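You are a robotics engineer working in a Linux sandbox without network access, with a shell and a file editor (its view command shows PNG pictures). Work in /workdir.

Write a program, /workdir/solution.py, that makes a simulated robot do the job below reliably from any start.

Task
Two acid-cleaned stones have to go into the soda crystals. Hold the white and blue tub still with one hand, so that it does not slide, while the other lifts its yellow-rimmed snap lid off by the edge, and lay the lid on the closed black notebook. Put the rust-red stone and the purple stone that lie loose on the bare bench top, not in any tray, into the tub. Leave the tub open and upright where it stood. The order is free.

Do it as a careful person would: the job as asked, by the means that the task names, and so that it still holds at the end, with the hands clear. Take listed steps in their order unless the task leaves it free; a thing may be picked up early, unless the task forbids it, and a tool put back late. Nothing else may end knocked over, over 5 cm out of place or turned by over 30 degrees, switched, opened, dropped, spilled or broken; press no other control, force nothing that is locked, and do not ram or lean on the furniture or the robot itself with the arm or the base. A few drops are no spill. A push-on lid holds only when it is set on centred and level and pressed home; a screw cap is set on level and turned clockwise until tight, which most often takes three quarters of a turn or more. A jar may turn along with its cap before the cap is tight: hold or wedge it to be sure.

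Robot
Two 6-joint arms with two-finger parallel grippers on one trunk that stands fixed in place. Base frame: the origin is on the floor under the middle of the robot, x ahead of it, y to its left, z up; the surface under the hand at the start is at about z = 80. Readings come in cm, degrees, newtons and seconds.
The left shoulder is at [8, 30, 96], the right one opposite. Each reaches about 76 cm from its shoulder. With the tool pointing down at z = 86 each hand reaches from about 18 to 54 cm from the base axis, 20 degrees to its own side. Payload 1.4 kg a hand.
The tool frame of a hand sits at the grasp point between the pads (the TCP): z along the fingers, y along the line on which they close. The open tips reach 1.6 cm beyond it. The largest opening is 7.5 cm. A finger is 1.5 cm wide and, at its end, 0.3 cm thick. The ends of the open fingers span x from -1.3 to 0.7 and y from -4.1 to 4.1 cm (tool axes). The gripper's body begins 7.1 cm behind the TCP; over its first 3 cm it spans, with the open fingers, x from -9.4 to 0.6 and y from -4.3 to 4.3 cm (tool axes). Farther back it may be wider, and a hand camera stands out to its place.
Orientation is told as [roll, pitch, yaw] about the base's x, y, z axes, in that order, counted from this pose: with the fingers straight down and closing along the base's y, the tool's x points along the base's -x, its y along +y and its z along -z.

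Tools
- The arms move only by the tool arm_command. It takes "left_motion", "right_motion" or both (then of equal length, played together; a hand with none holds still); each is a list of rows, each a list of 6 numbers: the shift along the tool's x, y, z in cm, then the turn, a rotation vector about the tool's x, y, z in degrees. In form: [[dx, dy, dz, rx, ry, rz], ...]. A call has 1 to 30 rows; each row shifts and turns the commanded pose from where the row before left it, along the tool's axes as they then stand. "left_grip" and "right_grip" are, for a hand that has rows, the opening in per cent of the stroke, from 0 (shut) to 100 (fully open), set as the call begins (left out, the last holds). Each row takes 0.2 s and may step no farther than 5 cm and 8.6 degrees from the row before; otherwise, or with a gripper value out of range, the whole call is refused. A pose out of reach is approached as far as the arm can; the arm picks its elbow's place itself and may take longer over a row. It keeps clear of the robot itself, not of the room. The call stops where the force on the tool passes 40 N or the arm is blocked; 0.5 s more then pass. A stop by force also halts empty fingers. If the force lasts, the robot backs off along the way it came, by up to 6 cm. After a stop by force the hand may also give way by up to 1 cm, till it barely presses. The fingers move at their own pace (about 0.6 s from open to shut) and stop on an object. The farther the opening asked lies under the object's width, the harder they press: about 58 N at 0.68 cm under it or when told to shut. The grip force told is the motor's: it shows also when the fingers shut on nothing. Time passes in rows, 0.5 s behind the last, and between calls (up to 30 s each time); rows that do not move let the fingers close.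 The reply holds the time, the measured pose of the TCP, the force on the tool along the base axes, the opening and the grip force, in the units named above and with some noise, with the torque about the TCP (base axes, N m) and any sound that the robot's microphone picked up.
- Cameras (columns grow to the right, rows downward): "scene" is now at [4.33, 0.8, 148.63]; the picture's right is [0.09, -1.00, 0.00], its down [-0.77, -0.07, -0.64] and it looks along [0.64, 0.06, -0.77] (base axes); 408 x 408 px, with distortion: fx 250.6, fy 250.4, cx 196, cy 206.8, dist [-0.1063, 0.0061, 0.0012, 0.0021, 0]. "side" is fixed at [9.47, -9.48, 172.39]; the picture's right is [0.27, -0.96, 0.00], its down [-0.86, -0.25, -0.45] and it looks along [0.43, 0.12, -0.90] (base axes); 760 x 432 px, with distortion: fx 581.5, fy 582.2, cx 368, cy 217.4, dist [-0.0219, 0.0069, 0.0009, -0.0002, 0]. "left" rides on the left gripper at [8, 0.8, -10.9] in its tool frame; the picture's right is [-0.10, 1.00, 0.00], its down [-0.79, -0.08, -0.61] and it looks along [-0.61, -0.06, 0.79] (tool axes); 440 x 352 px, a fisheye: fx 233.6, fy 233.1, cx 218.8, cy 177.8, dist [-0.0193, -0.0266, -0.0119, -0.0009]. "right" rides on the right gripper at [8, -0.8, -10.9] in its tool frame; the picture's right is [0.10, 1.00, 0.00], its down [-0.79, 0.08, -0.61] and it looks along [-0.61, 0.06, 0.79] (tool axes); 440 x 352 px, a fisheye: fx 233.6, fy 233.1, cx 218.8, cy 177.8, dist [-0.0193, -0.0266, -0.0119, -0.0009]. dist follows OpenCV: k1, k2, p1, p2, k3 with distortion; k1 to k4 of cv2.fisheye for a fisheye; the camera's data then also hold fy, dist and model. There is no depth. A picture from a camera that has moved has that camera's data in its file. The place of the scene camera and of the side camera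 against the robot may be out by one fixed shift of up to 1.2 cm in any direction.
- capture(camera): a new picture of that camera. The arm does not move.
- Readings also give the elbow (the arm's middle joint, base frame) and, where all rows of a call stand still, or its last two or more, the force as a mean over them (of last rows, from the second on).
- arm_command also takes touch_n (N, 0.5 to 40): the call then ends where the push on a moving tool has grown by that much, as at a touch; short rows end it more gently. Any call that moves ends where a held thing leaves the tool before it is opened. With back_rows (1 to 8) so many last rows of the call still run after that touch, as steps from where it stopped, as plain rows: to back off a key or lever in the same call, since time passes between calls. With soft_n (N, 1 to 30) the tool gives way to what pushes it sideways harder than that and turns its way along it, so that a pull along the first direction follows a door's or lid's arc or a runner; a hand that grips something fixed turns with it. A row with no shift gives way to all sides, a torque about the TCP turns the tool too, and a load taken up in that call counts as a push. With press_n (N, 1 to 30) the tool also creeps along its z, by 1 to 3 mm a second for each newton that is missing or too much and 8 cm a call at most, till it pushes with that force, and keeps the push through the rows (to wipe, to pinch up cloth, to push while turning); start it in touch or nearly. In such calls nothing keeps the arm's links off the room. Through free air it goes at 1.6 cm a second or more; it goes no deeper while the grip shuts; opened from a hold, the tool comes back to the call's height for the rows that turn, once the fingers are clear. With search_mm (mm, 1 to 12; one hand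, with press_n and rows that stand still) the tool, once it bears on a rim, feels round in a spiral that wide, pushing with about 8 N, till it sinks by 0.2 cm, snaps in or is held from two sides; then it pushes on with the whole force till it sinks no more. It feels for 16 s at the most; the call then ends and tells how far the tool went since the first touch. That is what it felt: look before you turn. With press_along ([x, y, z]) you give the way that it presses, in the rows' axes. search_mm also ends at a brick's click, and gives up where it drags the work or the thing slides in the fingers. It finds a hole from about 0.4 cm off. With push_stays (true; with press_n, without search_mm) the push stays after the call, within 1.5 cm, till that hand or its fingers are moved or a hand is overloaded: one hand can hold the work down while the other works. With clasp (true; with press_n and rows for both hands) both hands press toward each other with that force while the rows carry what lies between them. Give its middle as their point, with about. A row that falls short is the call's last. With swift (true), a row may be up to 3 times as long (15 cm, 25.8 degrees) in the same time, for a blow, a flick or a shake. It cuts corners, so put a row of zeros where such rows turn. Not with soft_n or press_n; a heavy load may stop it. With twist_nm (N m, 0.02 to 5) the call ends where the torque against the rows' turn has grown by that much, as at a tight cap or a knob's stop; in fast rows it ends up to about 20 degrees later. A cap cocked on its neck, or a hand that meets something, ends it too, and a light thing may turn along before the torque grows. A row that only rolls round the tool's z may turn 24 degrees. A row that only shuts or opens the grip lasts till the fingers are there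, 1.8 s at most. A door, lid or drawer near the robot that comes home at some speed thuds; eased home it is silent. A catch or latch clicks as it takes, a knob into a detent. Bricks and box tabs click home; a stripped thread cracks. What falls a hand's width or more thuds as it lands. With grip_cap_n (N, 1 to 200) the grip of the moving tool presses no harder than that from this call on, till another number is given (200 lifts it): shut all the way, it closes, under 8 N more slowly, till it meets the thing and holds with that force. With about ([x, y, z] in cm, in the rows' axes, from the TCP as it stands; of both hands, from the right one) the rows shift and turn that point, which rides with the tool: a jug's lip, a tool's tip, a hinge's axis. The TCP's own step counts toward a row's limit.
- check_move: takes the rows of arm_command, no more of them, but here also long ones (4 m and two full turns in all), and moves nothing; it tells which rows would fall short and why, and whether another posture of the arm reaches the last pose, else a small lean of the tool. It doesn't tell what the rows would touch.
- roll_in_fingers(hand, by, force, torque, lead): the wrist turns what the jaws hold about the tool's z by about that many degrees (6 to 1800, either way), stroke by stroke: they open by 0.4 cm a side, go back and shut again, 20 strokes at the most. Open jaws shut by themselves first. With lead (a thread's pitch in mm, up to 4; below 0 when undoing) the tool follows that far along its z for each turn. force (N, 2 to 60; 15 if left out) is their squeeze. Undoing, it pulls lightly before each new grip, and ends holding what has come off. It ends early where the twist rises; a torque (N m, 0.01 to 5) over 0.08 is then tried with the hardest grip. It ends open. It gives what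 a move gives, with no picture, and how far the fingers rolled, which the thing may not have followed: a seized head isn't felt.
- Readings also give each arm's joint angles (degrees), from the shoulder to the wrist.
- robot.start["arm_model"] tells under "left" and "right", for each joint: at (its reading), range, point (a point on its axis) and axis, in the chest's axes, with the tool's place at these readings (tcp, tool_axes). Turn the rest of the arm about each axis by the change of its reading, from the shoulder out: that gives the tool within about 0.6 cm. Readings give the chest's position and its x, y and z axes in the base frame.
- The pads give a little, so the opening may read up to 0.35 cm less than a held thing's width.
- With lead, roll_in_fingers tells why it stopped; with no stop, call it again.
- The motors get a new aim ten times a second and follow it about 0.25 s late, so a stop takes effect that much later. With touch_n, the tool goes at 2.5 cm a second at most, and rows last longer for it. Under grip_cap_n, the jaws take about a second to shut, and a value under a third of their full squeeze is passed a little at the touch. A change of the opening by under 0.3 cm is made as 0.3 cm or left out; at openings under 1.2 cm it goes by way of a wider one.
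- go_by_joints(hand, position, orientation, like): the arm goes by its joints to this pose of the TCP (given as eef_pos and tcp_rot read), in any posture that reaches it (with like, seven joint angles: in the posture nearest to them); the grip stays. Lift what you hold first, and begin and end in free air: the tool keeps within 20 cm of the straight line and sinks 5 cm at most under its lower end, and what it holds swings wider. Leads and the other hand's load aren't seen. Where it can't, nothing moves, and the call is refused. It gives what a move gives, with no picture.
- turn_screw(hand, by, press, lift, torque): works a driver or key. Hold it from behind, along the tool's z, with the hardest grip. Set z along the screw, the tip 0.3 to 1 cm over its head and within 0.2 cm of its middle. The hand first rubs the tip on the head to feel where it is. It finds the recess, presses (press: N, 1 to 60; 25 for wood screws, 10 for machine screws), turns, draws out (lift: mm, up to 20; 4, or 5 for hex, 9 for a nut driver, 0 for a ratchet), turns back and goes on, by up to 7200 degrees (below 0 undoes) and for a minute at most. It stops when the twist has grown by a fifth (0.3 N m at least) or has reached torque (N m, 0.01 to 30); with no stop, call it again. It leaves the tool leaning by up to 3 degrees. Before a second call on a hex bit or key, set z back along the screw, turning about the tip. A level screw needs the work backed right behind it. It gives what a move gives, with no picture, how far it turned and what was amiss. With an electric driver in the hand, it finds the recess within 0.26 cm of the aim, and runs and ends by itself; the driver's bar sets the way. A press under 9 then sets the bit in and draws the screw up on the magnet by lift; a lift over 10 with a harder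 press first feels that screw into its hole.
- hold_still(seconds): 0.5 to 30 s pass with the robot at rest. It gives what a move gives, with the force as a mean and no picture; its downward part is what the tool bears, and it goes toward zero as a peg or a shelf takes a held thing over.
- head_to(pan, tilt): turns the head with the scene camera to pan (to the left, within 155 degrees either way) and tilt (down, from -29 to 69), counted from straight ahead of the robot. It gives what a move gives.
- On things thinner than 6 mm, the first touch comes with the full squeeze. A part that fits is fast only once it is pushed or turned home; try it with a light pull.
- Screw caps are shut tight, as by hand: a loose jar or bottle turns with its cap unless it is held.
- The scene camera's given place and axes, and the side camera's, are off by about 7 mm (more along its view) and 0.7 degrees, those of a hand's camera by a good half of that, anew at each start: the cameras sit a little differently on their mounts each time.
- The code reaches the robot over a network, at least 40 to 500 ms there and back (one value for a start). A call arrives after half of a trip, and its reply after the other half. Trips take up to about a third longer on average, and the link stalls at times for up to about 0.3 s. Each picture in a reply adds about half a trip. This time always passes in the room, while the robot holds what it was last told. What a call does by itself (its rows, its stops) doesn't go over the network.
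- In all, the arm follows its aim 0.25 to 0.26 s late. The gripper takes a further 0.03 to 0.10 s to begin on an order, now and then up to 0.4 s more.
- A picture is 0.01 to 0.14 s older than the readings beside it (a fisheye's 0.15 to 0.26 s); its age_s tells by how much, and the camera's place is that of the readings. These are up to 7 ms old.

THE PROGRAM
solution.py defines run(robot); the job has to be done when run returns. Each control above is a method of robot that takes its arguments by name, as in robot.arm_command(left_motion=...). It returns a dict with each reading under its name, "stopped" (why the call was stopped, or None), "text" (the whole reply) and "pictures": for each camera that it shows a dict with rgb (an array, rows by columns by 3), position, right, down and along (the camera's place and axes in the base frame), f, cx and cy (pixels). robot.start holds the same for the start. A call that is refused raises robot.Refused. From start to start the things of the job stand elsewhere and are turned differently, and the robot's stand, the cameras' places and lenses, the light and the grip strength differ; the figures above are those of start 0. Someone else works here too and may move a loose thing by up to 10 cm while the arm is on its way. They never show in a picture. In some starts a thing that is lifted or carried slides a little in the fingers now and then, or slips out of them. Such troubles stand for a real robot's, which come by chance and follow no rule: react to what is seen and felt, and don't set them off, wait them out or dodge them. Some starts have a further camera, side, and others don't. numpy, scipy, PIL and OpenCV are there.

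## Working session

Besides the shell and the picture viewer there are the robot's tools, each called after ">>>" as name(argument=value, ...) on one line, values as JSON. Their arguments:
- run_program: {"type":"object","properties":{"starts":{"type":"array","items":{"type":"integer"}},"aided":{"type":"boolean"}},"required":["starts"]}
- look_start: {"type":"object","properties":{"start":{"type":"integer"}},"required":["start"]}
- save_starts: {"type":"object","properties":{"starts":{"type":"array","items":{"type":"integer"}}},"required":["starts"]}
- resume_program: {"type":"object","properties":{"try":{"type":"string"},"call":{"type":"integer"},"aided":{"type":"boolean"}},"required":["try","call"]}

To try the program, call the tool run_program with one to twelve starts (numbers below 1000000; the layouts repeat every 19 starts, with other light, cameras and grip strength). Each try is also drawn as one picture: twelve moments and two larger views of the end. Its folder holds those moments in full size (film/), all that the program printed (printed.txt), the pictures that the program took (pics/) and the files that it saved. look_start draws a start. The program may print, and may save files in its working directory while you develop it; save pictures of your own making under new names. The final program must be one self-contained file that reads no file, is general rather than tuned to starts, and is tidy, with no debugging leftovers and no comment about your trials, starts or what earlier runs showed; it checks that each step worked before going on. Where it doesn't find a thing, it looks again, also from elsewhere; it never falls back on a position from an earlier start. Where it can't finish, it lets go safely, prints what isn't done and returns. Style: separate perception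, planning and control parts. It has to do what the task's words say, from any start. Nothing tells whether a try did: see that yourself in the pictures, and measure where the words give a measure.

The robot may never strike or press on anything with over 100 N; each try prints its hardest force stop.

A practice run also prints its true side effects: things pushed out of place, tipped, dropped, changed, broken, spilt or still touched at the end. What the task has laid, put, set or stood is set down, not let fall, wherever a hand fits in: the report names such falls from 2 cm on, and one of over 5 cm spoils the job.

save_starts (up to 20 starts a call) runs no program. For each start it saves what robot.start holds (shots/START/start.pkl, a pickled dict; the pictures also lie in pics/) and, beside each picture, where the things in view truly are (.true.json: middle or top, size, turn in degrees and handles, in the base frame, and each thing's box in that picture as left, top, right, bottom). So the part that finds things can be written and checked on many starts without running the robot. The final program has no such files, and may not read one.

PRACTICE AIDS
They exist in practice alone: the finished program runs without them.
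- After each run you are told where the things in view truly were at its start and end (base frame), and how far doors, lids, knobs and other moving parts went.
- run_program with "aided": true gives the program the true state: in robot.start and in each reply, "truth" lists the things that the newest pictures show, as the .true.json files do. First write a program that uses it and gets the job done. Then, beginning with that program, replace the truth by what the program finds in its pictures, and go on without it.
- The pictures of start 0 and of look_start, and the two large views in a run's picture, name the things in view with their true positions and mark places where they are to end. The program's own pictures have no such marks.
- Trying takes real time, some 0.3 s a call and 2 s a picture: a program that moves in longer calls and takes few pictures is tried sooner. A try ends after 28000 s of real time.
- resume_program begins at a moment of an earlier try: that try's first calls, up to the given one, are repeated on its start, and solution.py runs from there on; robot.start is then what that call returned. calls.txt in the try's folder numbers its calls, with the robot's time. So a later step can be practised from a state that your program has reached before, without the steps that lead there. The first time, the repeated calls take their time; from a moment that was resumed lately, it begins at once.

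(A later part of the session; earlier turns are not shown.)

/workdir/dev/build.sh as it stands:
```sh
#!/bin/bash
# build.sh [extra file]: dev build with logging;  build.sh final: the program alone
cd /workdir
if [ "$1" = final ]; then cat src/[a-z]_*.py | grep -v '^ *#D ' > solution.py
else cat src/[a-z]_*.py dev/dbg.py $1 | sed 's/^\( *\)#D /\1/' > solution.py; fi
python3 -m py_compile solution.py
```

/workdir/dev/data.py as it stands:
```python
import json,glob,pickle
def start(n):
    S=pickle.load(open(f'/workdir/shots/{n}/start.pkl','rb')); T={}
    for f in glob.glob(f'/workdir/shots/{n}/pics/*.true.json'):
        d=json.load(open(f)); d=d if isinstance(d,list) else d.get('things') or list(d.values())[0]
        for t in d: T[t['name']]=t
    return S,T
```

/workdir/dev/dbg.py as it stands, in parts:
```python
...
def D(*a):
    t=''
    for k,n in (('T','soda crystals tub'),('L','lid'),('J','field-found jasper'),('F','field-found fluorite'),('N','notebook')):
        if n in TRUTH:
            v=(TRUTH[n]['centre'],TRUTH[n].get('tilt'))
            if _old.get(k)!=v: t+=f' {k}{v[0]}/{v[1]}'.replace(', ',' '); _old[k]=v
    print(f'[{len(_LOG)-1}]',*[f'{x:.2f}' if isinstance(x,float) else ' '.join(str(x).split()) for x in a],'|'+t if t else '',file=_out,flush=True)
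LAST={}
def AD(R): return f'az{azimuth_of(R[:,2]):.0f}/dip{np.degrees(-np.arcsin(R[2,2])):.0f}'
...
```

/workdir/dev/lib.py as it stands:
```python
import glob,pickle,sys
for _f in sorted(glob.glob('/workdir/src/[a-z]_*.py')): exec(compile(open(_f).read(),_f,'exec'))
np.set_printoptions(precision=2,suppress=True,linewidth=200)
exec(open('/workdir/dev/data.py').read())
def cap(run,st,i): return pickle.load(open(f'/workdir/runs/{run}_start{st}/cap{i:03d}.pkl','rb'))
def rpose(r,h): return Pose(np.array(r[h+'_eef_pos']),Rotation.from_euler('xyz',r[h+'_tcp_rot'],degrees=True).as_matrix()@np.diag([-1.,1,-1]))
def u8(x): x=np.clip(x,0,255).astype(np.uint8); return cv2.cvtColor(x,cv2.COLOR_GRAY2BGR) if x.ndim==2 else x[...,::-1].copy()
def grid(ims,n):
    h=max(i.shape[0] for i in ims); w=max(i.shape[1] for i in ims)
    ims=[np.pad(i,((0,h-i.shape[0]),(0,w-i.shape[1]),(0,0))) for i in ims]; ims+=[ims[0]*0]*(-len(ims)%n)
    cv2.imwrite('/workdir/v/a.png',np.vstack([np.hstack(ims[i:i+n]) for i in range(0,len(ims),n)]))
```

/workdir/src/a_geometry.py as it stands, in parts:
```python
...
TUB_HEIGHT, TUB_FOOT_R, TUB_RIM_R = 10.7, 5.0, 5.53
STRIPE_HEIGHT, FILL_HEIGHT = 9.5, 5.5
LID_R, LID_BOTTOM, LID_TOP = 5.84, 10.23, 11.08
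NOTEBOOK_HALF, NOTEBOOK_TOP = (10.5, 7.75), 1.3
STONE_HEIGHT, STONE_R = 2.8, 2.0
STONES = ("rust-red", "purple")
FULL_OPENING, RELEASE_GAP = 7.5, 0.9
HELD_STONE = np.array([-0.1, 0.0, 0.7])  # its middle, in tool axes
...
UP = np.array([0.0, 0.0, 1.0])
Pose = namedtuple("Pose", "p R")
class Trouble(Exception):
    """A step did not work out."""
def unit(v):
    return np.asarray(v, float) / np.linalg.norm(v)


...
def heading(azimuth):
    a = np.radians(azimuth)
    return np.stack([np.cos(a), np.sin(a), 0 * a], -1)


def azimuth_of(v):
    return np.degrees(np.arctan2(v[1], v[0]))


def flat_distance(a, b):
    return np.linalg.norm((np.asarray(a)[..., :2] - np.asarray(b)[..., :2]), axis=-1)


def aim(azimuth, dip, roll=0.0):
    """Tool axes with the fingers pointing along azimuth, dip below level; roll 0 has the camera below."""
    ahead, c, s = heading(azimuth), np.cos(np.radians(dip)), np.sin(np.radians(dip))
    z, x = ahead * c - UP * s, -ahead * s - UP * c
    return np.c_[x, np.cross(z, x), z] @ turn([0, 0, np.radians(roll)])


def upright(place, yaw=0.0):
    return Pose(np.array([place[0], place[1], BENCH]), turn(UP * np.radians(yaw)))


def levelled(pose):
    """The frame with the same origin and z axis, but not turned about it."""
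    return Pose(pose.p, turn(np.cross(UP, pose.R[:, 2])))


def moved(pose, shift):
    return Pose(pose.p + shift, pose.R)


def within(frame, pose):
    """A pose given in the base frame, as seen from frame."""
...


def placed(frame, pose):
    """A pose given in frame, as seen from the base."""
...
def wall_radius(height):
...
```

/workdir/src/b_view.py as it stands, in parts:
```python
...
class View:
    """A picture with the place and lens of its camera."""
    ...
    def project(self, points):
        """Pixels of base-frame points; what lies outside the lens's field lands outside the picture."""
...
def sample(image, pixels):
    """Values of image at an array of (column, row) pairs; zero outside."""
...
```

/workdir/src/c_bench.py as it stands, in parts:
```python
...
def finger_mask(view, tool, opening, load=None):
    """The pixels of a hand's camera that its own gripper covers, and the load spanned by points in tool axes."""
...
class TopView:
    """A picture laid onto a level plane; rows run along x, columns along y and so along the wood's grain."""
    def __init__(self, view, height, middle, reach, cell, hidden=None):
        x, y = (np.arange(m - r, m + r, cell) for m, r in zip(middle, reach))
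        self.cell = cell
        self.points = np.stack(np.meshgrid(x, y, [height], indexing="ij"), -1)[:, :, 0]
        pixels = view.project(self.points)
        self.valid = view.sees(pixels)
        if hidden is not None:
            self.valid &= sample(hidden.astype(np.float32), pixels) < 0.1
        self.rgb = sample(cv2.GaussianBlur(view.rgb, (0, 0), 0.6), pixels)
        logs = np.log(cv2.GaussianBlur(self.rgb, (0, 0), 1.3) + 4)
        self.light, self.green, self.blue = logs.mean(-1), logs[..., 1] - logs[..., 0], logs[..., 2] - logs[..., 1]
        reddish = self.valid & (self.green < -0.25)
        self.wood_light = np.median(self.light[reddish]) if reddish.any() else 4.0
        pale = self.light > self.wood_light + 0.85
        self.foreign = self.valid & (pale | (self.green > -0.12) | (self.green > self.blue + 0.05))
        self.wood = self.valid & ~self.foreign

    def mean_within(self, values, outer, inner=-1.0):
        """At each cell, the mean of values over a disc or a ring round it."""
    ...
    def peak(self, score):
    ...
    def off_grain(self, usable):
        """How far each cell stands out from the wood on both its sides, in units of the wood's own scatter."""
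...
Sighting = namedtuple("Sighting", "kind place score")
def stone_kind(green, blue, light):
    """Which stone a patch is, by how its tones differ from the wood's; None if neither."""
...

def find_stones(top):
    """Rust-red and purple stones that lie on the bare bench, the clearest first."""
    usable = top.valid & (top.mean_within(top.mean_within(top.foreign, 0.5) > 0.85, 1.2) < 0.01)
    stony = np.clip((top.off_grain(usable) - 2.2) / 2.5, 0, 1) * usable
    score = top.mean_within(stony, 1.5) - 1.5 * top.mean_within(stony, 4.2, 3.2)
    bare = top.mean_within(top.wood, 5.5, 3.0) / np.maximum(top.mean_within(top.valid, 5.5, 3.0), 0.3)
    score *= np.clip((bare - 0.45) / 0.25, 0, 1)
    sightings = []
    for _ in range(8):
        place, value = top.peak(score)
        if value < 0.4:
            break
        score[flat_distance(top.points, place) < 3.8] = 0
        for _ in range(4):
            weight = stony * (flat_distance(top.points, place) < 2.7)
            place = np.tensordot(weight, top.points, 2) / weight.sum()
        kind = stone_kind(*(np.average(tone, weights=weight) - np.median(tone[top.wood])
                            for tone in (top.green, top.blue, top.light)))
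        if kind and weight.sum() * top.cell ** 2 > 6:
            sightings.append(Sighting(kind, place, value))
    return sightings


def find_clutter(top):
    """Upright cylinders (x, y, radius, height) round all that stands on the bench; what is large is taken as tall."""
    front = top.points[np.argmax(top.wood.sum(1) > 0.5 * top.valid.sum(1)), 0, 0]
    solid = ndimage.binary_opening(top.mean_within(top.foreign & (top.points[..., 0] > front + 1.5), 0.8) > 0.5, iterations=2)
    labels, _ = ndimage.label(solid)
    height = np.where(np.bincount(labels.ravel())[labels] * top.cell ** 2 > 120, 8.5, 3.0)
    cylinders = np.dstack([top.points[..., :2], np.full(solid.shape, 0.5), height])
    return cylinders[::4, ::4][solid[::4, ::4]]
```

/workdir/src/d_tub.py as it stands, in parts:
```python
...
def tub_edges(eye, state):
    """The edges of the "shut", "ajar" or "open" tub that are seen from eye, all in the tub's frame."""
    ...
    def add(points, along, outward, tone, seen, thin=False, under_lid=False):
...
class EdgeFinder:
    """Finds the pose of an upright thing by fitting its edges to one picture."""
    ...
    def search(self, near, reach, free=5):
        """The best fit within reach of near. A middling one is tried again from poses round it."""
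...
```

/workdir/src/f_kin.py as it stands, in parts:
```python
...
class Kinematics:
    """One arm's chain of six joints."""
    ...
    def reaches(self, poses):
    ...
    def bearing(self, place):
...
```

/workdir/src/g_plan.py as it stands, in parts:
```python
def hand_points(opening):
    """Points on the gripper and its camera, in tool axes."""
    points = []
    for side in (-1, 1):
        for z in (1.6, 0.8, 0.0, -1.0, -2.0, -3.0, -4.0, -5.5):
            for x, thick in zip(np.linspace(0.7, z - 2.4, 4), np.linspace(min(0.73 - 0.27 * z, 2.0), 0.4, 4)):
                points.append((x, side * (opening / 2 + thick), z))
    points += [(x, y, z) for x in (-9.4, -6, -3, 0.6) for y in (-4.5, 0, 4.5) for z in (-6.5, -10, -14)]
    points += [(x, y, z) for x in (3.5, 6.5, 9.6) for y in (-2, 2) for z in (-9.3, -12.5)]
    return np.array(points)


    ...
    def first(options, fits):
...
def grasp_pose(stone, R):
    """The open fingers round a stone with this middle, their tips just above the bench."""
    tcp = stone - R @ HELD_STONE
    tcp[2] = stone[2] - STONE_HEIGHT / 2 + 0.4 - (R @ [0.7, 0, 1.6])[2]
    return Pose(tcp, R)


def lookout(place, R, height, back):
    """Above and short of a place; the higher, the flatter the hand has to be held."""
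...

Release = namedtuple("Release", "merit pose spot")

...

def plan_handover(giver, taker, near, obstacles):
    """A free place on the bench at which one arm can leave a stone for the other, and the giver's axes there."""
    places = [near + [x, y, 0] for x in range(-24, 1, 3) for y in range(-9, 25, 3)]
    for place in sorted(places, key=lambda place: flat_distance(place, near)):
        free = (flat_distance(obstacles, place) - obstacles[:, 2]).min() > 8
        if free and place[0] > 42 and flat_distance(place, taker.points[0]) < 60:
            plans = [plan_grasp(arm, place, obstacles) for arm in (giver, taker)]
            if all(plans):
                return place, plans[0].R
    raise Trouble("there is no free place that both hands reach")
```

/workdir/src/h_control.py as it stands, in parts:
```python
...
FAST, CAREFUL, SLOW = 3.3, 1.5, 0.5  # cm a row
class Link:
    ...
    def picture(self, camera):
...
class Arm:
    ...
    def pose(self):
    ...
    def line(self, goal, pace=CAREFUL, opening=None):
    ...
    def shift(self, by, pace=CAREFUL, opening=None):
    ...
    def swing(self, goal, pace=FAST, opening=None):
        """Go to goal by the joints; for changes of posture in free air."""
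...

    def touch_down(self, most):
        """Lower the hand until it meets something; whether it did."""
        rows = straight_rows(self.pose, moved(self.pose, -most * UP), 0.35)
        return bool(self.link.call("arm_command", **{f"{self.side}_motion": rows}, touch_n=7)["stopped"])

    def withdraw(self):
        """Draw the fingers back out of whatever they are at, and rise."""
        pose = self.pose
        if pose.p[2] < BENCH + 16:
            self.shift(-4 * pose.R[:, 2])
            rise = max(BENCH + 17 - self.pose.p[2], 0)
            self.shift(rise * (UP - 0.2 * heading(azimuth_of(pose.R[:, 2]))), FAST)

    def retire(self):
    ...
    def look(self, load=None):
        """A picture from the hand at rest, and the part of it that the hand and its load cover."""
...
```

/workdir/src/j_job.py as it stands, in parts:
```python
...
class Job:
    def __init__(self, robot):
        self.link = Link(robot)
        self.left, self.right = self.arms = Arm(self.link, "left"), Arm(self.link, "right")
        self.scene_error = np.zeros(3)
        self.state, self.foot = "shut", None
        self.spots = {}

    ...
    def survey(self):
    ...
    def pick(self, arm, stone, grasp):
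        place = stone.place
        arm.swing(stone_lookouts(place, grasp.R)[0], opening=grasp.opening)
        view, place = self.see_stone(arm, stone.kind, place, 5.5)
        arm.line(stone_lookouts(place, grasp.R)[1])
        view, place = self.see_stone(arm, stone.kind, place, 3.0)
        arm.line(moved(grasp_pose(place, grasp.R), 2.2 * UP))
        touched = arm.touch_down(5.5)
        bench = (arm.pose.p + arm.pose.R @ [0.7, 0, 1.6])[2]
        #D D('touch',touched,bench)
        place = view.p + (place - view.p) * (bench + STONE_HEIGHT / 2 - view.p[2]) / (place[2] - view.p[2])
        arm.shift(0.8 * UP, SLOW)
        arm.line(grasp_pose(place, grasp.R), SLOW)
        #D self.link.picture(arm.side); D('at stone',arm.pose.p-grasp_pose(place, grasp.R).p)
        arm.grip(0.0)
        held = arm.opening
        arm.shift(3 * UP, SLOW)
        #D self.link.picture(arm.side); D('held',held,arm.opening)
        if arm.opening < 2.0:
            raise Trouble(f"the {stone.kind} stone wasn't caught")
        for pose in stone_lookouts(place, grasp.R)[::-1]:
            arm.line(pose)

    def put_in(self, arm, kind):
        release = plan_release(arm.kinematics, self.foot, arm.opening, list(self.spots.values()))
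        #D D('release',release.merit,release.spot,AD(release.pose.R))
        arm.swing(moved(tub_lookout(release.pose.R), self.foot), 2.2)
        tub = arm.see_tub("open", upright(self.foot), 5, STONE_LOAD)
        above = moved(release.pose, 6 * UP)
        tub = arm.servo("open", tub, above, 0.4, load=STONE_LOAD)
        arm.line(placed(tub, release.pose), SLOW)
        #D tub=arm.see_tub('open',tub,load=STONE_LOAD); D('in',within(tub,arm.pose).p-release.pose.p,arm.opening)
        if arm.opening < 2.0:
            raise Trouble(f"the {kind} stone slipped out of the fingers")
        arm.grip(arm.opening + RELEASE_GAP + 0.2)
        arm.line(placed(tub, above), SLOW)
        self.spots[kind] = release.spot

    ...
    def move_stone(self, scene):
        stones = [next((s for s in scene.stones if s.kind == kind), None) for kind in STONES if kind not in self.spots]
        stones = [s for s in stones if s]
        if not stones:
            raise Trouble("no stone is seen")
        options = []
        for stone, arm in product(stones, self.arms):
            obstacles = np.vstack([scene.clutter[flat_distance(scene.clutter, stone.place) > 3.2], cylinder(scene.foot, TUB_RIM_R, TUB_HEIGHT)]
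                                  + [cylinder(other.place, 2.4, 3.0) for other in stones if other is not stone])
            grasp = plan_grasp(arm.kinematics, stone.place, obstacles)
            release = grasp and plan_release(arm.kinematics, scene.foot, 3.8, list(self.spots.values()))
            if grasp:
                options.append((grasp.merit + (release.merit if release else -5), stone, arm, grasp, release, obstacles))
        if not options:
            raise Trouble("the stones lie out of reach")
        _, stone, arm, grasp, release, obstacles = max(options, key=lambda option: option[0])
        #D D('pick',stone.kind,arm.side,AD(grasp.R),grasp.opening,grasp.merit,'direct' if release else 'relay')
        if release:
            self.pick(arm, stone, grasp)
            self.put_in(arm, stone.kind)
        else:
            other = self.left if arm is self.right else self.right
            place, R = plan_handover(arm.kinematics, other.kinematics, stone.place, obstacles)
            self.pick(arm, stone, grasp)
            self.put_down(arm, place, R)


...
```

View /workdir/v/a.png

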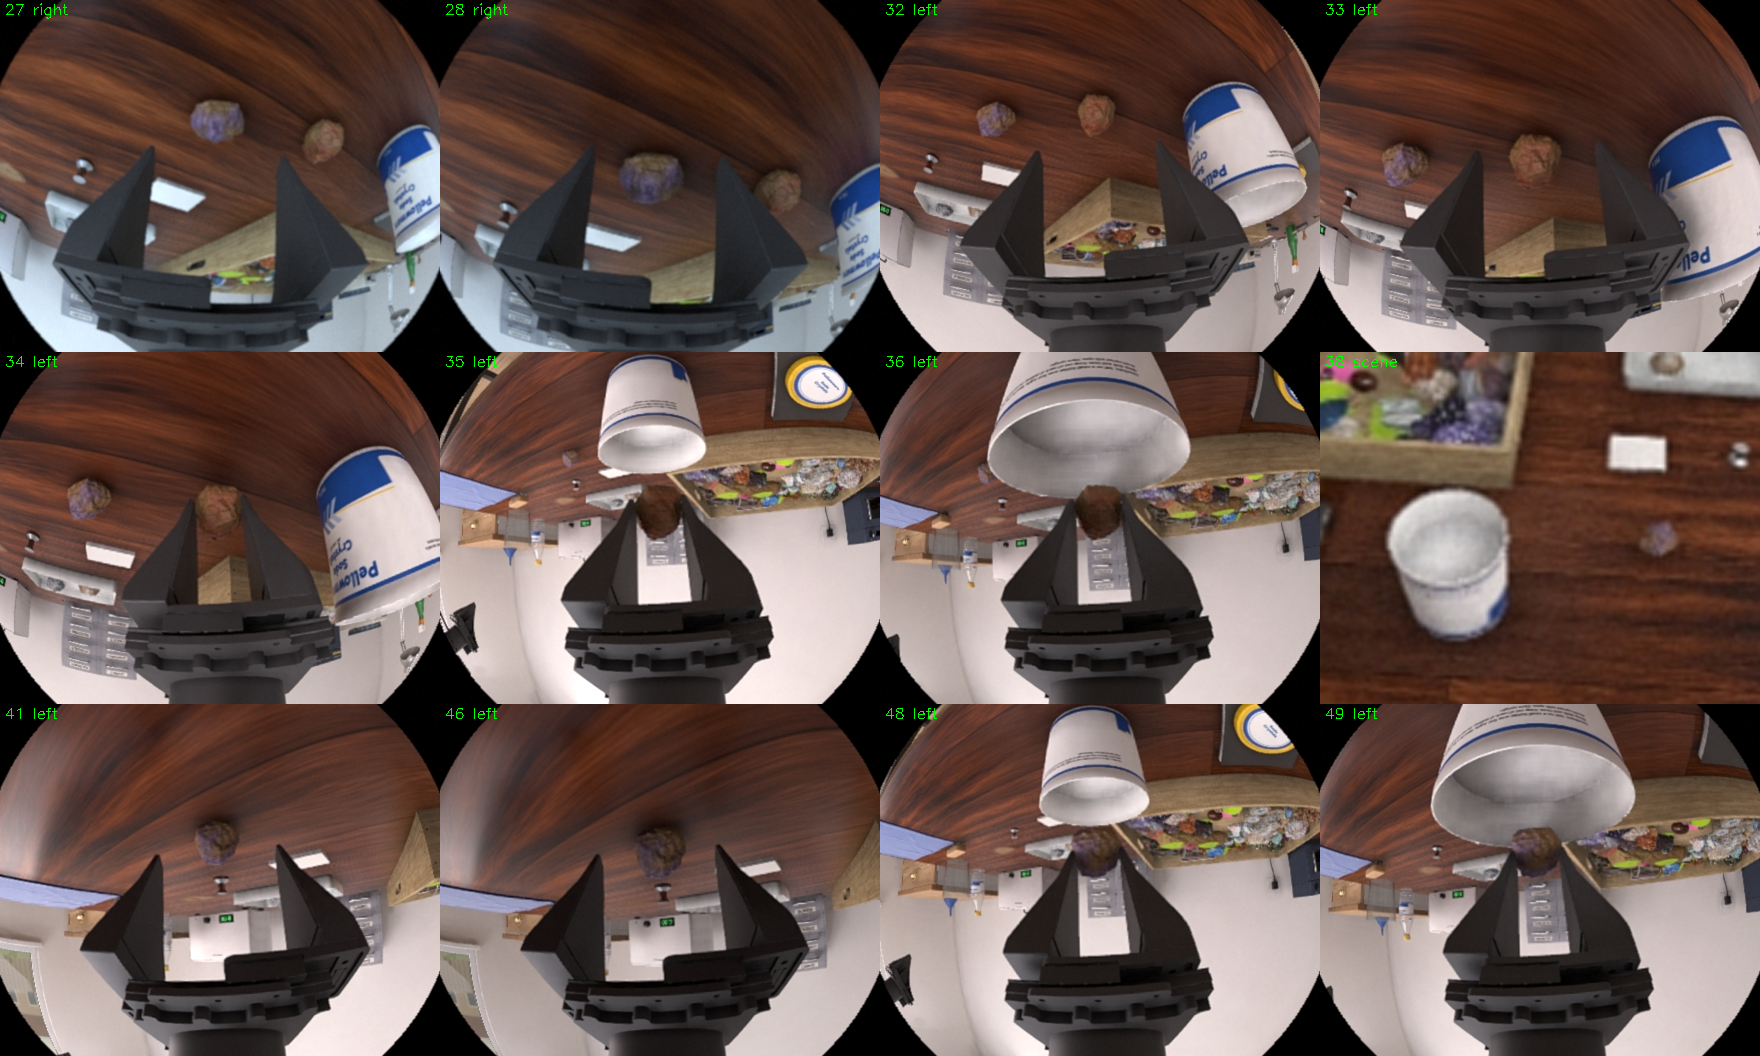

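```bash
cd /workdir && cat > dev/t14.py <<'E'
exec(open('/workdir/dev/lib.py').read())
err={'left':np.array([-.31,-.13,-.1]),'right':np.array([-.66,.28,1.11])}
ims=[]
for i in (0,35):
    C=cap('033',0,i); h=C['cam']; P=rpose(C['r'],h); v=View(C['pic'],P.R@err[h]); w=C['r'][h+'_gripper_width']
    y=np.arange(-8,8,.025); z=np.arange(3,-9,-.025)
    G=np.stack(np.broadcast_arrays(.7,y[None,:],z[:,None]),-1)
    im=u8(sample(v.rgb,v.project(P.p+G@P.R.T))*1.8)
    for a in range(-8,9): cv2.line(im,(int((a+8)*40),0),(int((a+8)*40),480),(0,200,0) if a else (0,0,255),1)
    for a in range(3,-9,-1): cv2.line(im,(0,int((3-a)*40)),(640,int((3-a)*40)),(0,200,0) if a else (0,0,255),1)
    ims.append(im); print(w)
# stones in the frame of the tub, seen in the same picture
for i,n in ((26,'fluorite'),(27,'fluorite'),(31,'jasper'),(32,'jasper'),(33,'jasper'),(28,'fluorite')):
    C=cap('033',0,i); h=C['cam']; P=rpose(C['r'],h); v=View(C['pic'],P.R@err[h]); m=finger_mask(v,P,7.5)
    f=EdgeFinder(v,lambda e:tub_edges(e,'open'),m).search(upright([44.7,16.3]),4)
    T=np.array({'fluorite':[54.9,-4.7,81.4],'jasper':[51.2,4.4,81.4]}[n]); rel=T-[44.7,16.3,80]
    print(i,h,round(f.share,2),f.pose.p,np.degrees(f.pose.R[:2,2]),'stone by tub',f.pose.p+levelled(f.pose).R@rel,'tip z',(P.p+P.R@[.7,0,1.6])[2])
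grid(ims,2)
E
python3 dev/t14.py
```

```text
7.5
2.98
26 right 0.91 [46.03 17.82 81.16] [-4.15 -1.61] stone by tub [56.13 -3.22 82.7 ] tip z 95.16221917286816
27 right 0.76 [45.22 18.03 80.64] [-3.92 -1.88] stone by tub [55.32 -3.02 82.05] tip z 86.6240541576232
31 left 0.91 [45.19 17.83 80.22] [ 1.61 -2.29] stone by tub [51.72  5.89 80.96] tip z 94.88556340175069
32 left 0.99 [45.29 17.6  80.22] [ 1.62 -2.08] stone by tub [51.82  5.66 81.  ] tip z 87.0437165859967
33 left 0.58 [45.37 17.56 79.77] [4.29 3.06] stone by tub [51.98  5.74 81.31] tip z 80.38429025525613
28 right 0.54 [45.28 20.63 79.65] [-3.9  -2.04] stone by tub [55.38 -0.42 80.99] tip z 81.34570404408069
```

View /workdir/v/a.png

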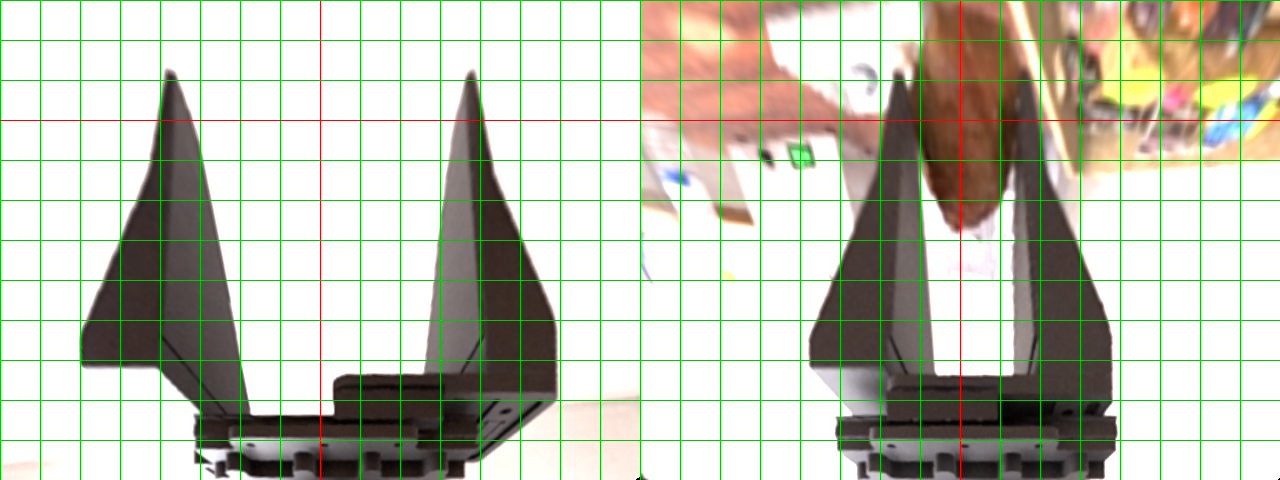

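```bash
cd /workdir && cat > dev/t15.py <<'E'
exec(open('/workdir/dev/lib.py').read())
err={'left':np.array([-.31,-.13,-.1]),'right':np.array([-.66,.28,1.11])}
ims=[]
for i,n in ((26,'fluorite'),(27,'fluorite'),(31,'jasper'),(32,'jasper'),(44,'fluorite'),(45,'fluorite')):
    C=cap('033',0,i); h=C['cam']; P=rpose(C['r'],h); v=View(C['pic'],P.R@err[h]); m=finger_mask(v,P,7.5)
    T=[t for t in C['truth'] if n in t['name']][0]; near=np.array(T['centre'])
    top=TopView(v,81.4,near,(12,15),.15,m); s=min(find_stones(top),key=lambda s:flat_distance(s.place,near))
    uv=v.project(s.place); print(i,uv,T.get('box'),s.place,s.score)
    im=cv2.resize(u8(v.rgb*1.5),None,fx=3,fy=3,interpolation=cv2.INTER_CUBIC); cv2.drawMarker(im,tuple((uv*3+1).astype(int)),(0,255,0))
    if 'box' in T: b=np.array(T['box'])*3; cv2.rectangle(im,tuple(b[:2]),tuple(b[2:]),(255,255,0))
    u=(uv*3).astype(int); ims.append(im[max(u[1]-130,0):u[1]+130,u[0]-130:u[0]+130])
    usable = top.valid & (top.mean_within(top.mean_within(top.foreign, 0.5) > 0.85, 1.2) < 0.01)
    stony = np.clip((top.off_grain(usable) - 2.2) / 2.5, 0, 1) * usable
    t=u8(top.rgb*1.5*(.5+.5*usable[...,None])); t[...,1]=np.maximum(t[...,1],stony*180); c=((s.place-top.points[0,0])/top.cell).astype(int); cv2.drawMarker(t,(c[1],c[0]),(0,0,255),0,6)
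    ims.append(cv2.resize(t[c[0]-43:c[0]+43,c[1]-43:c[1]+43][::-1,::-1],None,fx=3,fy=3))
grid(ims,6)
E
python3 dev/t15.py
```

```text
26 [228.33  58.34] None [55.57 -2.88 81.4 ] 0.53084165
27 [219.26 113.18] None [54.96 -3.28 81.4 ] 0.5544117
31 [215.28  54.79] None [50.16  4.88 81.4 ] 0.9826042
32 [216.02 111.32] None [50.32  4.66 81.4 ] 0.9646303
44 [206.92  46.52] None [55.07 -3.47 81.4 ] 0.9815819
45 [210.89  88.38] None [55.05 -3.67 81.4 ] 0.9830573
```

View /workdir/v/a.png

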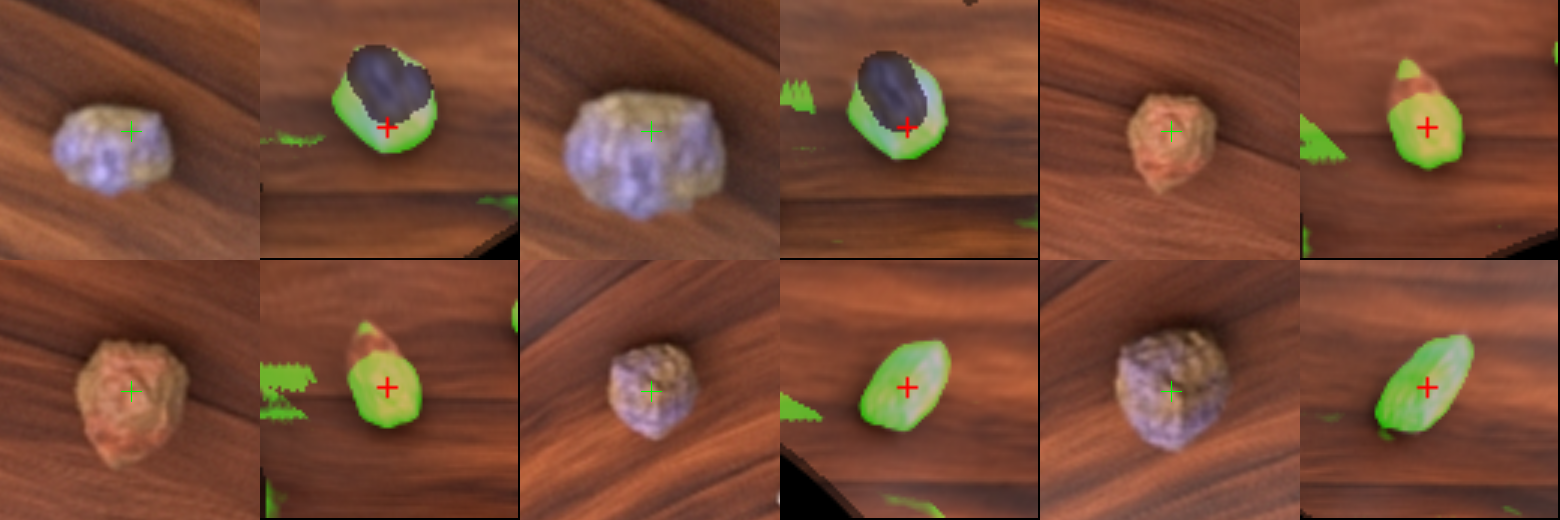

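```bash
cd /workdir && python3 - <<'E'
s=open('src/c_bench.py').read()
s=s.replace("        self.cell = cell\n","        self.cell, self.eye = cell, view.p\n")
a=s.index('def find_stones'); b=s.index('def find_clutter')
s=s[:a]+'''def stone_middle(top, place, weight):
    """The middle of a stone from the near end of its patch; its clean top can look like the wood."""
    away = unit((place - top.eye) * [1, 1, 0])
    slope = flat_distance(place, top.eye) / (top.eye[2] - place[2])
    along = (top.points[weight > 0.5] - place) @ away
    return place + away * (np.percentile(along, 2) + 0.9 * np.hypot(STONE_R, slope * STONE_HEIGHT / 2))


def find_stones(top):
    """Rust-red and purple stones that lie on the bare bench, the clearest first."""
    labels, _ = ndimage.label(top.mean_within(top.foreign, 0.5) > 0.85)
    large = np.bincount(labels.ravel())[labels] * top.cell ** 2 > 22
    other = (labels > 0) & (large | (top.light > top.wood_light + 1.0))
    usable = top.valid & (top.mean_within(other, 1.2) < 0.01)
    stony = np.clip((top.off_grain(usable) - 2.2) / 2.5, 0, 1) * usable
    score = top.mean_within(stony, 1.5) - 1.5 * top.mean_within(stony, 4.2, 3.2)
    bare = top.mean_within(top.wood, 5.5, 3.0) / np.maximum(top.mean_within(top.valid, 5.5, 3.0), 0.3)
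    score *= np.clip((bare - 0.45) / 0.25, 0, 1)
    patches, _ = ndimage.label(ndimage.binary_opening(stony > 0.5, iterations=int(0.5 / top.cell)))
    sightings = []
    for _ in range(8):
        place, value = top.peak(score)
        if value < 0.4:
            break
        score[flat_distance(top.points, place) < 3.8] = 0
        votes = np.bincount(patches[flat_distance(top.points, place) < 1.5], minlength=2)
        patch = stony * (patches == 1 + votes[1:].argmax())
        weight = patch * (flat_distance(top.points, place) < 3.2)
        if weight.sum() * top.cell ** 2 < 5:
            continue
        for _ in range(3):
            place = np.tensordot(weight, top.points, 2) / weight.sum()
            weight = patch * (flat_distance(top.points, place) < 3.2)
        kind = stone_kind(*(np.average(tone, weights=weight) - np.median(tone[top.wood])
                            for tone in (top.green, top.blue, top.light)))
        #D LAST['tones']=LAST.get('tones',[])+[(place,value,weight.sum()*top.cell**2,[np.average(t,weights=weight)-np.median(t[top.wood]) for t in (top.green,top.blue,top.light)])]
        if kind:
            sightings.append(Sighting(kind, stone_middle(top, place, weight), value))
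    return sightings


'''+s[b:]
open('src/c_bench.py','w').write(s)

s=open('src/g_plan.py').read()
s=s.replace("np.linspace(min(0.73 - 0.27 * z, 2.0), 0.4, 4)","np.linspace(np.interp(z, (-5.3, -1.2, 1.6), (2.2, 0.6, 0.3)), 0.4, 4)")
s=s.replace("-3.0, -4.0, -5.5):","-3.0, -3.6, -4.2, -4.8, -5.5):")
a=s.index('Release = '); b=s.index('def plan_handover')
s=s[:a]+'''Release = namedtuple("Release", "height pose")


def tub_lookout(R):
    return lookout(np.zeros(3), R, 17.5, 8)


def plan_release(arm, foot, opening, lowest):
    """Where in the tub to let go of a stone: as low as the wall allows. None if the arm can't get deep enough."""
    azimuth = arm.bearing(foot)
    spots = np.array([heading(azimuth) * ahead + UP * height
                      for height in np.arange(lowest, HIGHEST_RELEASE, 0.1) for ahead in np.arange(-1, 1.7, 0.2)])
    options = []
    for dip in (72, 66, 61, 56, 52, 48):
        R = aim(azimuth, dip)
        points = spots[:, None] + (hand_points(opening + RELEASE_GAP) - HELD_STONE) @ R.T
        radius, above = np.hypot(points[..., 0], points[..., 1]), np.maximum(points[..., 2] - TUB_HEIGHT, 0)
        inside = np.maximum(wall_radius(points[..., 2] - above) - 0.15 - radius, 0)
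        room = np.hypot(above, np.where(radius < 8, inside, radius - 8)).min(1)
        if room.max() > 0.5:
            spot = spots[np.where(room > 0.5, spots[:, 2] - room, np.inf).argmin()]
            options.append(Release(spot[2], Pose(spot - R @ HELD_STONE, R)))
    for option in sorted(options, key=lambda option: option.height):
        beyond = moved(option.pose, foot + heading(azimuth))
        if arm.reaches([beyond, over_rim(beyond, foot), moved(tub_lookout(beyond.R), foot)]):
            return option
    return None


def over_rim(pose, foot=np.zeros(3)):
    return Pose(np.r_[pose.p[:2], foot[2] + TUB_HEIGHT + 3.6], pose.R)


'''+s[b:]
open('src/g_plan.py','w').write(s)
s=open('src/a_geometry.py').read()
s=s.replace("STRIPE_HEIGHT, FILL_HEIGHT = 9.5, 5.5","STRIPE_HEIGHT = 9.5").replace("FULL_OPENING, RELEASE_GAP = 7.5, 0.9","FULL_OPENING, RELEASE_GAP, HIGHEST_RELEASE = 7.5, 0.8, 6.6").replace("STONE_HEIGHT, STONE_R = 2.8, 2.0","STONE_HEIGHT, STONE_R = 2.8, 2.05")
open('src/a_geometry.py','w').write(s)

s=open('src/h_control.py').read()
a=s.index('    def touch_down'); b=s.index('    def withdraw')
s=s[:a]+'''    def settle(self, goal, within_cm=0.25):
        """Go the last bit to goal against the joints' friction."""
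        for _ in range(3):
            self.line(goal, SLOW)
            if np.linalg.norm(self.pose.p - goal.p) < within_cm:
                break

    def touch_down(self, most):
        """Lower the hand in steps till it stays behind, and ease off again; the height of its tips at the touch."""
        step, lag, before = 0.7, 0.0, 0.3
        for _ in range(int(most / step) + 2):
            height = self.pose.p[2]
            self.shift(-step * UP, SLOW)
            sunk = height - self.pose.p[2]
            lag += step - sunk
            #D LAST['sunk']=LAST.get('sunk',[])+[round(sunk,2)]
            if sunk < 0.2 and (before < 0.2 or lag > 1.2):
                tips = (self.pose.p + self.pose.R @ [0.7, 0, 1.6])[2]
                #D D('touch',tips,LAST.pop('sunk'),np.round(self.link.readings[self.side+'_ft_force']))
                self.shift(lag * UP, SLOW)
                return tips
            before = sunk
        raise Trouble(f"the {self.side} hand doesn't find the bench")

'''+s[b:]
open('src/h_control.py','w').write(s)

s=open('src/j_job.py').read()
a=s.index("        touched = arm.touch_down"); b=s.index("        #D self.link.picture(arm.side); D('at stone'")
s=s[:a]+'''        bench = arm.touch_down(5.5)
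        place = view.p + (place - view.p) * (bench + STONE_HEIGHT / 2 - view.p[2]) / (place[2] - view.p[2])
        arm.line(moved(grasp_pose(place, grasp.R), 0.4 * UP), SLOW)
        arm.settle(grasp_pose(place, grasp.R))
'''+s[b:]
s=s.replace("list(self.spots.values())","5.6 if self.stowed else 4.4").replace("self.spots = {}","self.stowed = set()").replace("self.spots[kind] = release.spot","self.stowed.add(kind)").replace("self.spots","self.stowed")
s=s.replace("D('release',release.merit,release.spot,AD","D('release',release.height,release.pose.p,AD").replace("above = moved(release.pose, 6 * UP)","above = over_rim(release.pose)")
s=s.replace("(release.merit if release else -5)","(-release.height if release else -10)")
s=s.replace("        arm.line(placed(tub, release.pose), SLOW)\n","        #D HELD(arm,tub,kind)\n        arm.line(placed(tub, release.pose), SLOW)\n")
open('src/j_job.py','w').write(s)
s=open('src/g_plan.py').read()
s=s.replace("stone[2] - STONE_HEIGHT / 2 + 0.4 -","stone[2] - STONE_HEIGHT / 2 + 0.3 -")
open('src/g_plan.py','w').write(s)
E
cat >> dev/dbg.py <<'E'
def HELD(arm,tub,kind):
    n='field-found '+('fluorite' if kind=='purple' else 'jasper')
    if n in TRUTH:
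        P=within(tub,arm.pose); T=np.array(TRUTH['soda crystals tub']['centre'])-UP*5.35
        D('HELD',(np.array(TRUTH[n]['centre'])-T-P.p)@P.R)
E
sed -i 's/^import glob,pickle,sys/import glob,pickle,sys,re\nLAST={}/; s/exec(compile(open(_f).read(),_f/exec(compile(re.sub(r"#D (LAST)",r"\\1",open(_f).read()),_f/' dev/lib.py
cat > dev/t13.py <<'E'
exec(open('/workdir/dev/lib.py').read())
for n in range(19):
    S,T=start(n); K={h:Kinematics(S['arm_model'][h],np.array(S['chest position'])) for h in('left','right')}
    foot=upright(T['lid']['centre']).p; s=f'{n}'
    ad=lambda R:f'{azimuth_of(R[:,2]):.0f}/{np.degrees(-np.arcsin(R[2,2])):.0f}'
    for h in K:
      for w in (3.0,4.2):
        R=plan_release(K[h],foot,w,4.4); s+=f' | {h[0]}{w} '+(f'{ad(R.pose.R)} h{R.height:.1f}' if R else '-')
    print(s)
E
python3 dev/t13.py; python3 dev/t15.py; dev/build.sh; grep -n "capture\|head_to" runs/033_start0/calls.txt | sed -n '24,30p'
```

```text
0 | l3.0 -19/66 h4.9 | l4.2 -19/72 h6.1 | r3.0 - | r4.2 -
1 | l3.0 - | l4.2 - | r3.0 - | r4.2 -
2 | l3.0 -40/66 h4.9 | l4.2 -40/72 h6.1 | r3.0 39/66 h4.9 | r4.2 39/72 h6.1
3 | l3.0 -23/66 h4.9 | l4.2 -23/72 h6.1 | r3.0 - | r4.2 -
4 | l3.0 -16/66 h4.9 | l4.2 -16/72 h6.1 | r3.0 - | r4.2 -
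5 | l3.0 -23/66 h4.9 | l4.2 -23/72 h6.1 | r3.0 - | r4.2 -
6 | l3.0 - | l4.2 - | r3.0 - | r4.2 -
7 | l3.0 -32/66 h4.9 | l4.2 -32/72 h6.1 | r3.0 49/66 h4.9 | r4.2 49/66 h6.2
8 | l3.0 -32/66 h4.9 | l4.2 -32/66 h6.2 | r3.0 38/61 h5.3 | r4.2 38/61 h6.5
9 | l3.0 -12/66 h4.9 | l4.2 -12/72 h6.1 | r3.0 - | r4.2 -
10 | l3.0 -21/66 h4.9 | l4.2 -21/72 h6.1 | r3.0 - | r4.2 -
11 | l3.0 -25/66 h4.9 | l4.2 -25/72 h6.1 | r3.0 48/56 h5.7 | r4.2 -
12 | l3.0 -19/66 h4.9 | l4.2 -19/72 h6.1 | r3.0 - | r4.2 -
13 | l3.0 -36/66 h4.9 | l4.2 -36/72 h6.1 | r3.0 36/66 h4.9 | r4.2 36/72 h6.1
14 | l3.0 -26/66 h4.9 | l4.2 -26/72 h6.1 | r3.0 49/56 h5.7 | r4.2 -
15 | l3.0 -25/61 h5.3 | l4.2 -25/61 h6.5 | r3.0 - | r4.2 -
16 | l3.0 -38/66 h4.9 | l4.2 -38/72 h6.1 | r3.0 39/66 h4.9 | r4.2 39/72 h6.1
17 | l3.0 -25/66 h4.9 | l4.2 -25/72 h6.1 | r3.0 50/56 h5.7 | r4.2 -
18 | l3.0 -18/66 h4.9 | l4.2 -18/66 h6.2 | r3.0 - | r4.2 -
26 [222.    63.58] None [56.7  -2.98 81.4 ] 0.9949161
27 [216.97 121.03] None [55.82 -2.94 81.4 ] 0.9631177
31 [215.62  56.64] None [50.41  5.05 81.4 ] 0.9837775
32 [216.3  114.33] None [50.64  4.84 81.4 ] 0.9687446
44 [206.89  45.86] None [54.99 -3.41 81.4 ] 0.98159295
45 [210.84  88.55] None [55.06 -3.68 81.4 ] 0.98396957
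80:80 111.0 s capture
83:83 115.0 s capture
87:87 122.5 s capture
95:95 139.7 s capture
98:98 147.2 s capture
101:101 151.2 s capture
106:106 158.2 s capture
```

```bash
cd /workdir && cat > dev/x.py <<'E'
def run(robot):
    global HIGHEST_RELEASE
    job=Job(robot); job.state='open'; job.foot=np.array([45.47,17.35,80]); job.scene_error=np.array([-.4,1.55,0])
    job.left.camera_error=np.array([-.31,-.13,-.1]); job.right.camera_error=np.array([-.66,.28,1.11])
    HIGHEST_RELEASE=10
    pr=plan_release
    globals()['plan_release']=lambda a,f,o,l: pr(a,f,o,9 if l>5 else l)
    for _ in range(3):
        scene=job.survey()
        if len(job.stowed)==2: break
        try: job.move_stone(scene)
        except Trouble as t: print('Trouble',t)
    job.left.swing(Pose(job.foot+[0,0,24]+heading(-20)*5,aim(-20,70)),opening=7.5); job.left.look(); D('end'); job.left.retire()
E
dev/build.sh dev/x.py
```

```text
(no output)
```

>>> resume_program(try="033_start0", call=95, aided=true)

```text
start 0: the program crashed; ended at 262 s after 75 calls; force stops 0; side effects: none; picture: runs/034_start0/film.png
truly, at the start (base frame, cm): soda crystals tub middle [44.2, 16.5, 85.4], turned 25.0 degrees; field-found jasper middle [51.2, 4.4, 81.4], turned -169.0 degrees; field-found fluorite middle [54.9, -4.7, 81.4], turned 132.0 degrees; lid middle [44.2, 16.5, 90.6], turned 25.0 degrees; notebook middle [47.0, 40.0, 80.6], turned -90.0 degrees; microfibre cloth middle [48.1, -50.1, 80.3], its own corners [[31.5, -33.1, 80.3], [31.3, -65.5, 80.4], [63.6, -66.3, 80.3], [63.8, -34.0, 80.5]], 100% lying open; nail brush middle [66.0, -36.0, 81.7], turned -80.0 degrees; green stilbite note middle [66.2, 33.4, 80.8], its own corners [[64.0, 36.4, 80.8], [63.9, 30.6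, 80.8], [69.1, 31.7, 80.8], [68.8, 35.5, 80.8]], 100% lying open; peach stilbite on basalt middle [66.8, 33.2, 82.0], turned -90.0 degrees; green bismuth note middle [67.4, 27.0, 80.8], its own corners [[65.1, 29.3, 80.9], [64.6, 25.1, 80.8], [69.8, 24.3, 80.8], [69.6, 29.8, 80.8]], 100% lying open; bismuth crystal middle [67.2, 25.6, 81.6], turned -90.0 degrees; red agate geode middle [66.5, 40.5, 81.9], turned -90.0 degrees; big amethyst cluster middle [66.2, 17.7, 82.9], turned -90.0 degrees; alabaster slab middle [70.9, 27.0, 81.4], turned -90.0 degrees; long dark amethyst middle [70.5, 20.9, 82.4], turned -90.0 degrees; blue agate slice middle [71.4, 36.5, 81.1], turned -90.0 degrees
truly, at the end (base frame, cm): soda crystals tub middle [44.8, 16.4, 85.4], turned 28.0 degrees; field-found jasper middle [42.4, 15.0, 82.9], turned 72.0 degrees; field-found fluorite middle [46.8, 15.8, 82.8], turned 164.0 degrees; lid middle [46.6, 39.2, 81.8], turned 50.0 degrees; notebook middle [47.0, 40.0, 80.6], turned -90.0 degrees; microfibre cloth middle [48.1, -50.1, 80.3], its own corners [[31.5, -33.1, 80.3], [31.3, -65.5, 80.4], [63.6, -66.3, 80.3], [63.8, -34.0, 80.5]], 100% lying open; nail brush middle [66.0, -36.0, 81.7], turned -80.0 degrees; peach stilbite on basalt middle [66.8, 33.2, 82.0], turned -90.0 degrees; red agate geode middle [66.5, 40.5, 81.9], turned -90.0 degrees; green stilbite note middle [66.2, 33.4, 80.8], its own corners [[64.0, 36.4, 80.8], [63.9, 30.6, 80.8], [69.1, 31.7, 80.8], [68.8, 35.5, 80.8]], 100% lying open; narrow geode half middle [67.6, 43.2, 81.7], turned -90.0 degrees; bismuth crystal middle [67.2, 25.6, 81.6], turned -90.0 degrees; dark blue dyed geode half middle [66.1, 49.9, 81.7], turned -90.0 degrees; green bismuth note middle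 [67.4, 27.0, 80.8], its own corners [[65.1, 29.3, 80.9], [64.6, 25.1, 80.8], [69.8, 24.3, 80.8], [69.6, 29.8, 80.8]], 100% lying open; wide pink geode half middle [72.2, 43.1, 82.2], turned -90.0 degrees; big amethyst cluster middle [66.2, 17.7, 82.9], turned -90.0 degrees
Traceback (most recent call last):
  File "solution.py", line 1240, in run
    job.left.swing(Pose(job.foot+[0,0,24]+heading(-20)*5,aim(-20,70)),opening=7.5); job.left.look(); D('end'); job.left.retire()
    ~~~~~~~~~~~~~~^^^^^^^^^^^^^^^^^^^^^^^^^^^^^^^^^^^^^^^^^^^^^^^^^^^^^^^^^^^^^^^^
  File "solution.py", line 898, in swing
    raise Trouble(f"the {self.side} arm can't reach {np.round(goal.p)}")
<run_path>.Trouble: the left arm can't reach [ 50.  15. 104.]
```

```bash
cd /workdir && cut -c1-210 runs/034_start0/dbg.txt
```

```text
[0] scene 0.83 foot [45.35 17.15 80. ] nb None purple [54.89 -3.77] 0.98 rust-red [50.8 5.03] 0.84 | T[44.7 16.3 85.4]/0 L[46.6 39.2 81.8]/0 J[51.2 4.4 81.4]/0 F[54.9 -4.7 81.4]/0 N[47.0 40.0 80.6]/0
[0] pick purple left az-35/dip60 7.50 4.50 direct 
[1] left purple near [54.89 -3.77 81.4 ] [54.18 -3.5 ] 0.99 
[2] left purple near [54.18 -3.5 81.4 ] [54.42 -3.83] 0.98 
[2] touch 79.69 [np.float64(0.27), np.float64(0.6), np.float64(0.55), np.float64(0.55), np.float64(0.84), np.float64(0.01)] [ 5. -4. 4.] 
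[3] at stone [ 0.05 -0.09 0.21] 
[4] held 3.07 3.07 | F[54.8 -4.7 82.9]/2
[4] release 4.90 [ 0.4 -0.13 5.5 ] az-18/dip66 | F[50.6 -1.9 96.0]/5
[5] left open 0.86 foot [44.78 16.82 78.84] tilt [ 1.87 -1.29] tcp [-8. 2.92 18.42] | F[38.4 18.4 97.6]/5
[6] left open 0.97 foot [44.76 16.71 79.46] tilt [ 1.59 -1.01] tcp [ 0.58 0.12 14.1 ] | F[46.8 15.8 93.0]/7
[6] HELD [-1.01 -0.12 1.73] 
[7] left open 0.81 foot [44.99 16.51 79.5 ] tilt [ 1.7 -0.9] tcp [0.4 0.14 5.92] | F[46.6 15.9 84.8]/8
[7] in [-0. 0.28 0.43] 3.07 
[8] scene 0.83 foot [45.49 17.21 80. ] nb None rust-red [51.06 4.99] 0.93 | T[44.8 16.4 85.4]/0 F[46.7 16.0 83.1]/3
[8] pick rust-red left az31/dip68 7.50 4.14 direct 
[9] left rust-red near [51.06 4.99 81.4 ] [50.43 5.04] 0.98 
[10] left rust-red near [50.43 5.04 81.4 ] [50.58 4.76] 0.98 | F[46.7 15.9 83.1]/2
[10] touch 79.95 [np.float64(0.67), np.float64(0.65), np.float64(0.57), np.float64(0.44), np.float64(0.01), np.float64(0.03)] [ 4. -4. 9.] | F[46.7 15.9 83.0]/2
[11] at stone [ 0.07 -0.03 0.08] | F[46.7 15.9 83.0]/3
[12] held 3.22 3.22 | J[50.7 4.8 83.0]/2
[12] release 9.00 [-0.3 0.1 9.63] az-18/dip72 | J[46.0 1.6 95.5]/12
[13] left open 0.91 foot [44.86 16.87 78.84] tilt [ 1.75 -1.41] tcp [-7.58 3.24 18.79] | J[38.7 18.8 98.2]/16 F[46.7 15.9 82.9]/3
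[14] left open 0.88 foot [44.87 16.68 79.5 ] tilt [ 1.31 -0.7 ] tcp [-0.27 0.23 13.99] | J[45.7 16.1 93.0]/5
[14] HELD [-0.89 -0.14 1.39] 
[15] left open 0.95 foot [44.91 16.69 79.55] tilt [ 2.02 -0.8 ] tcp [-0.25 0.05 9.81] | J[45.8 15.9 88.9]/5
[15] in [ 0.05 -0.04 0.17] 3.22 
[16] scene 0.82 foot [45.47 17.18 80. ] nb None | J[42.4 15.0 82.9]/111 F[46.8 15.8 82.8]/7
```

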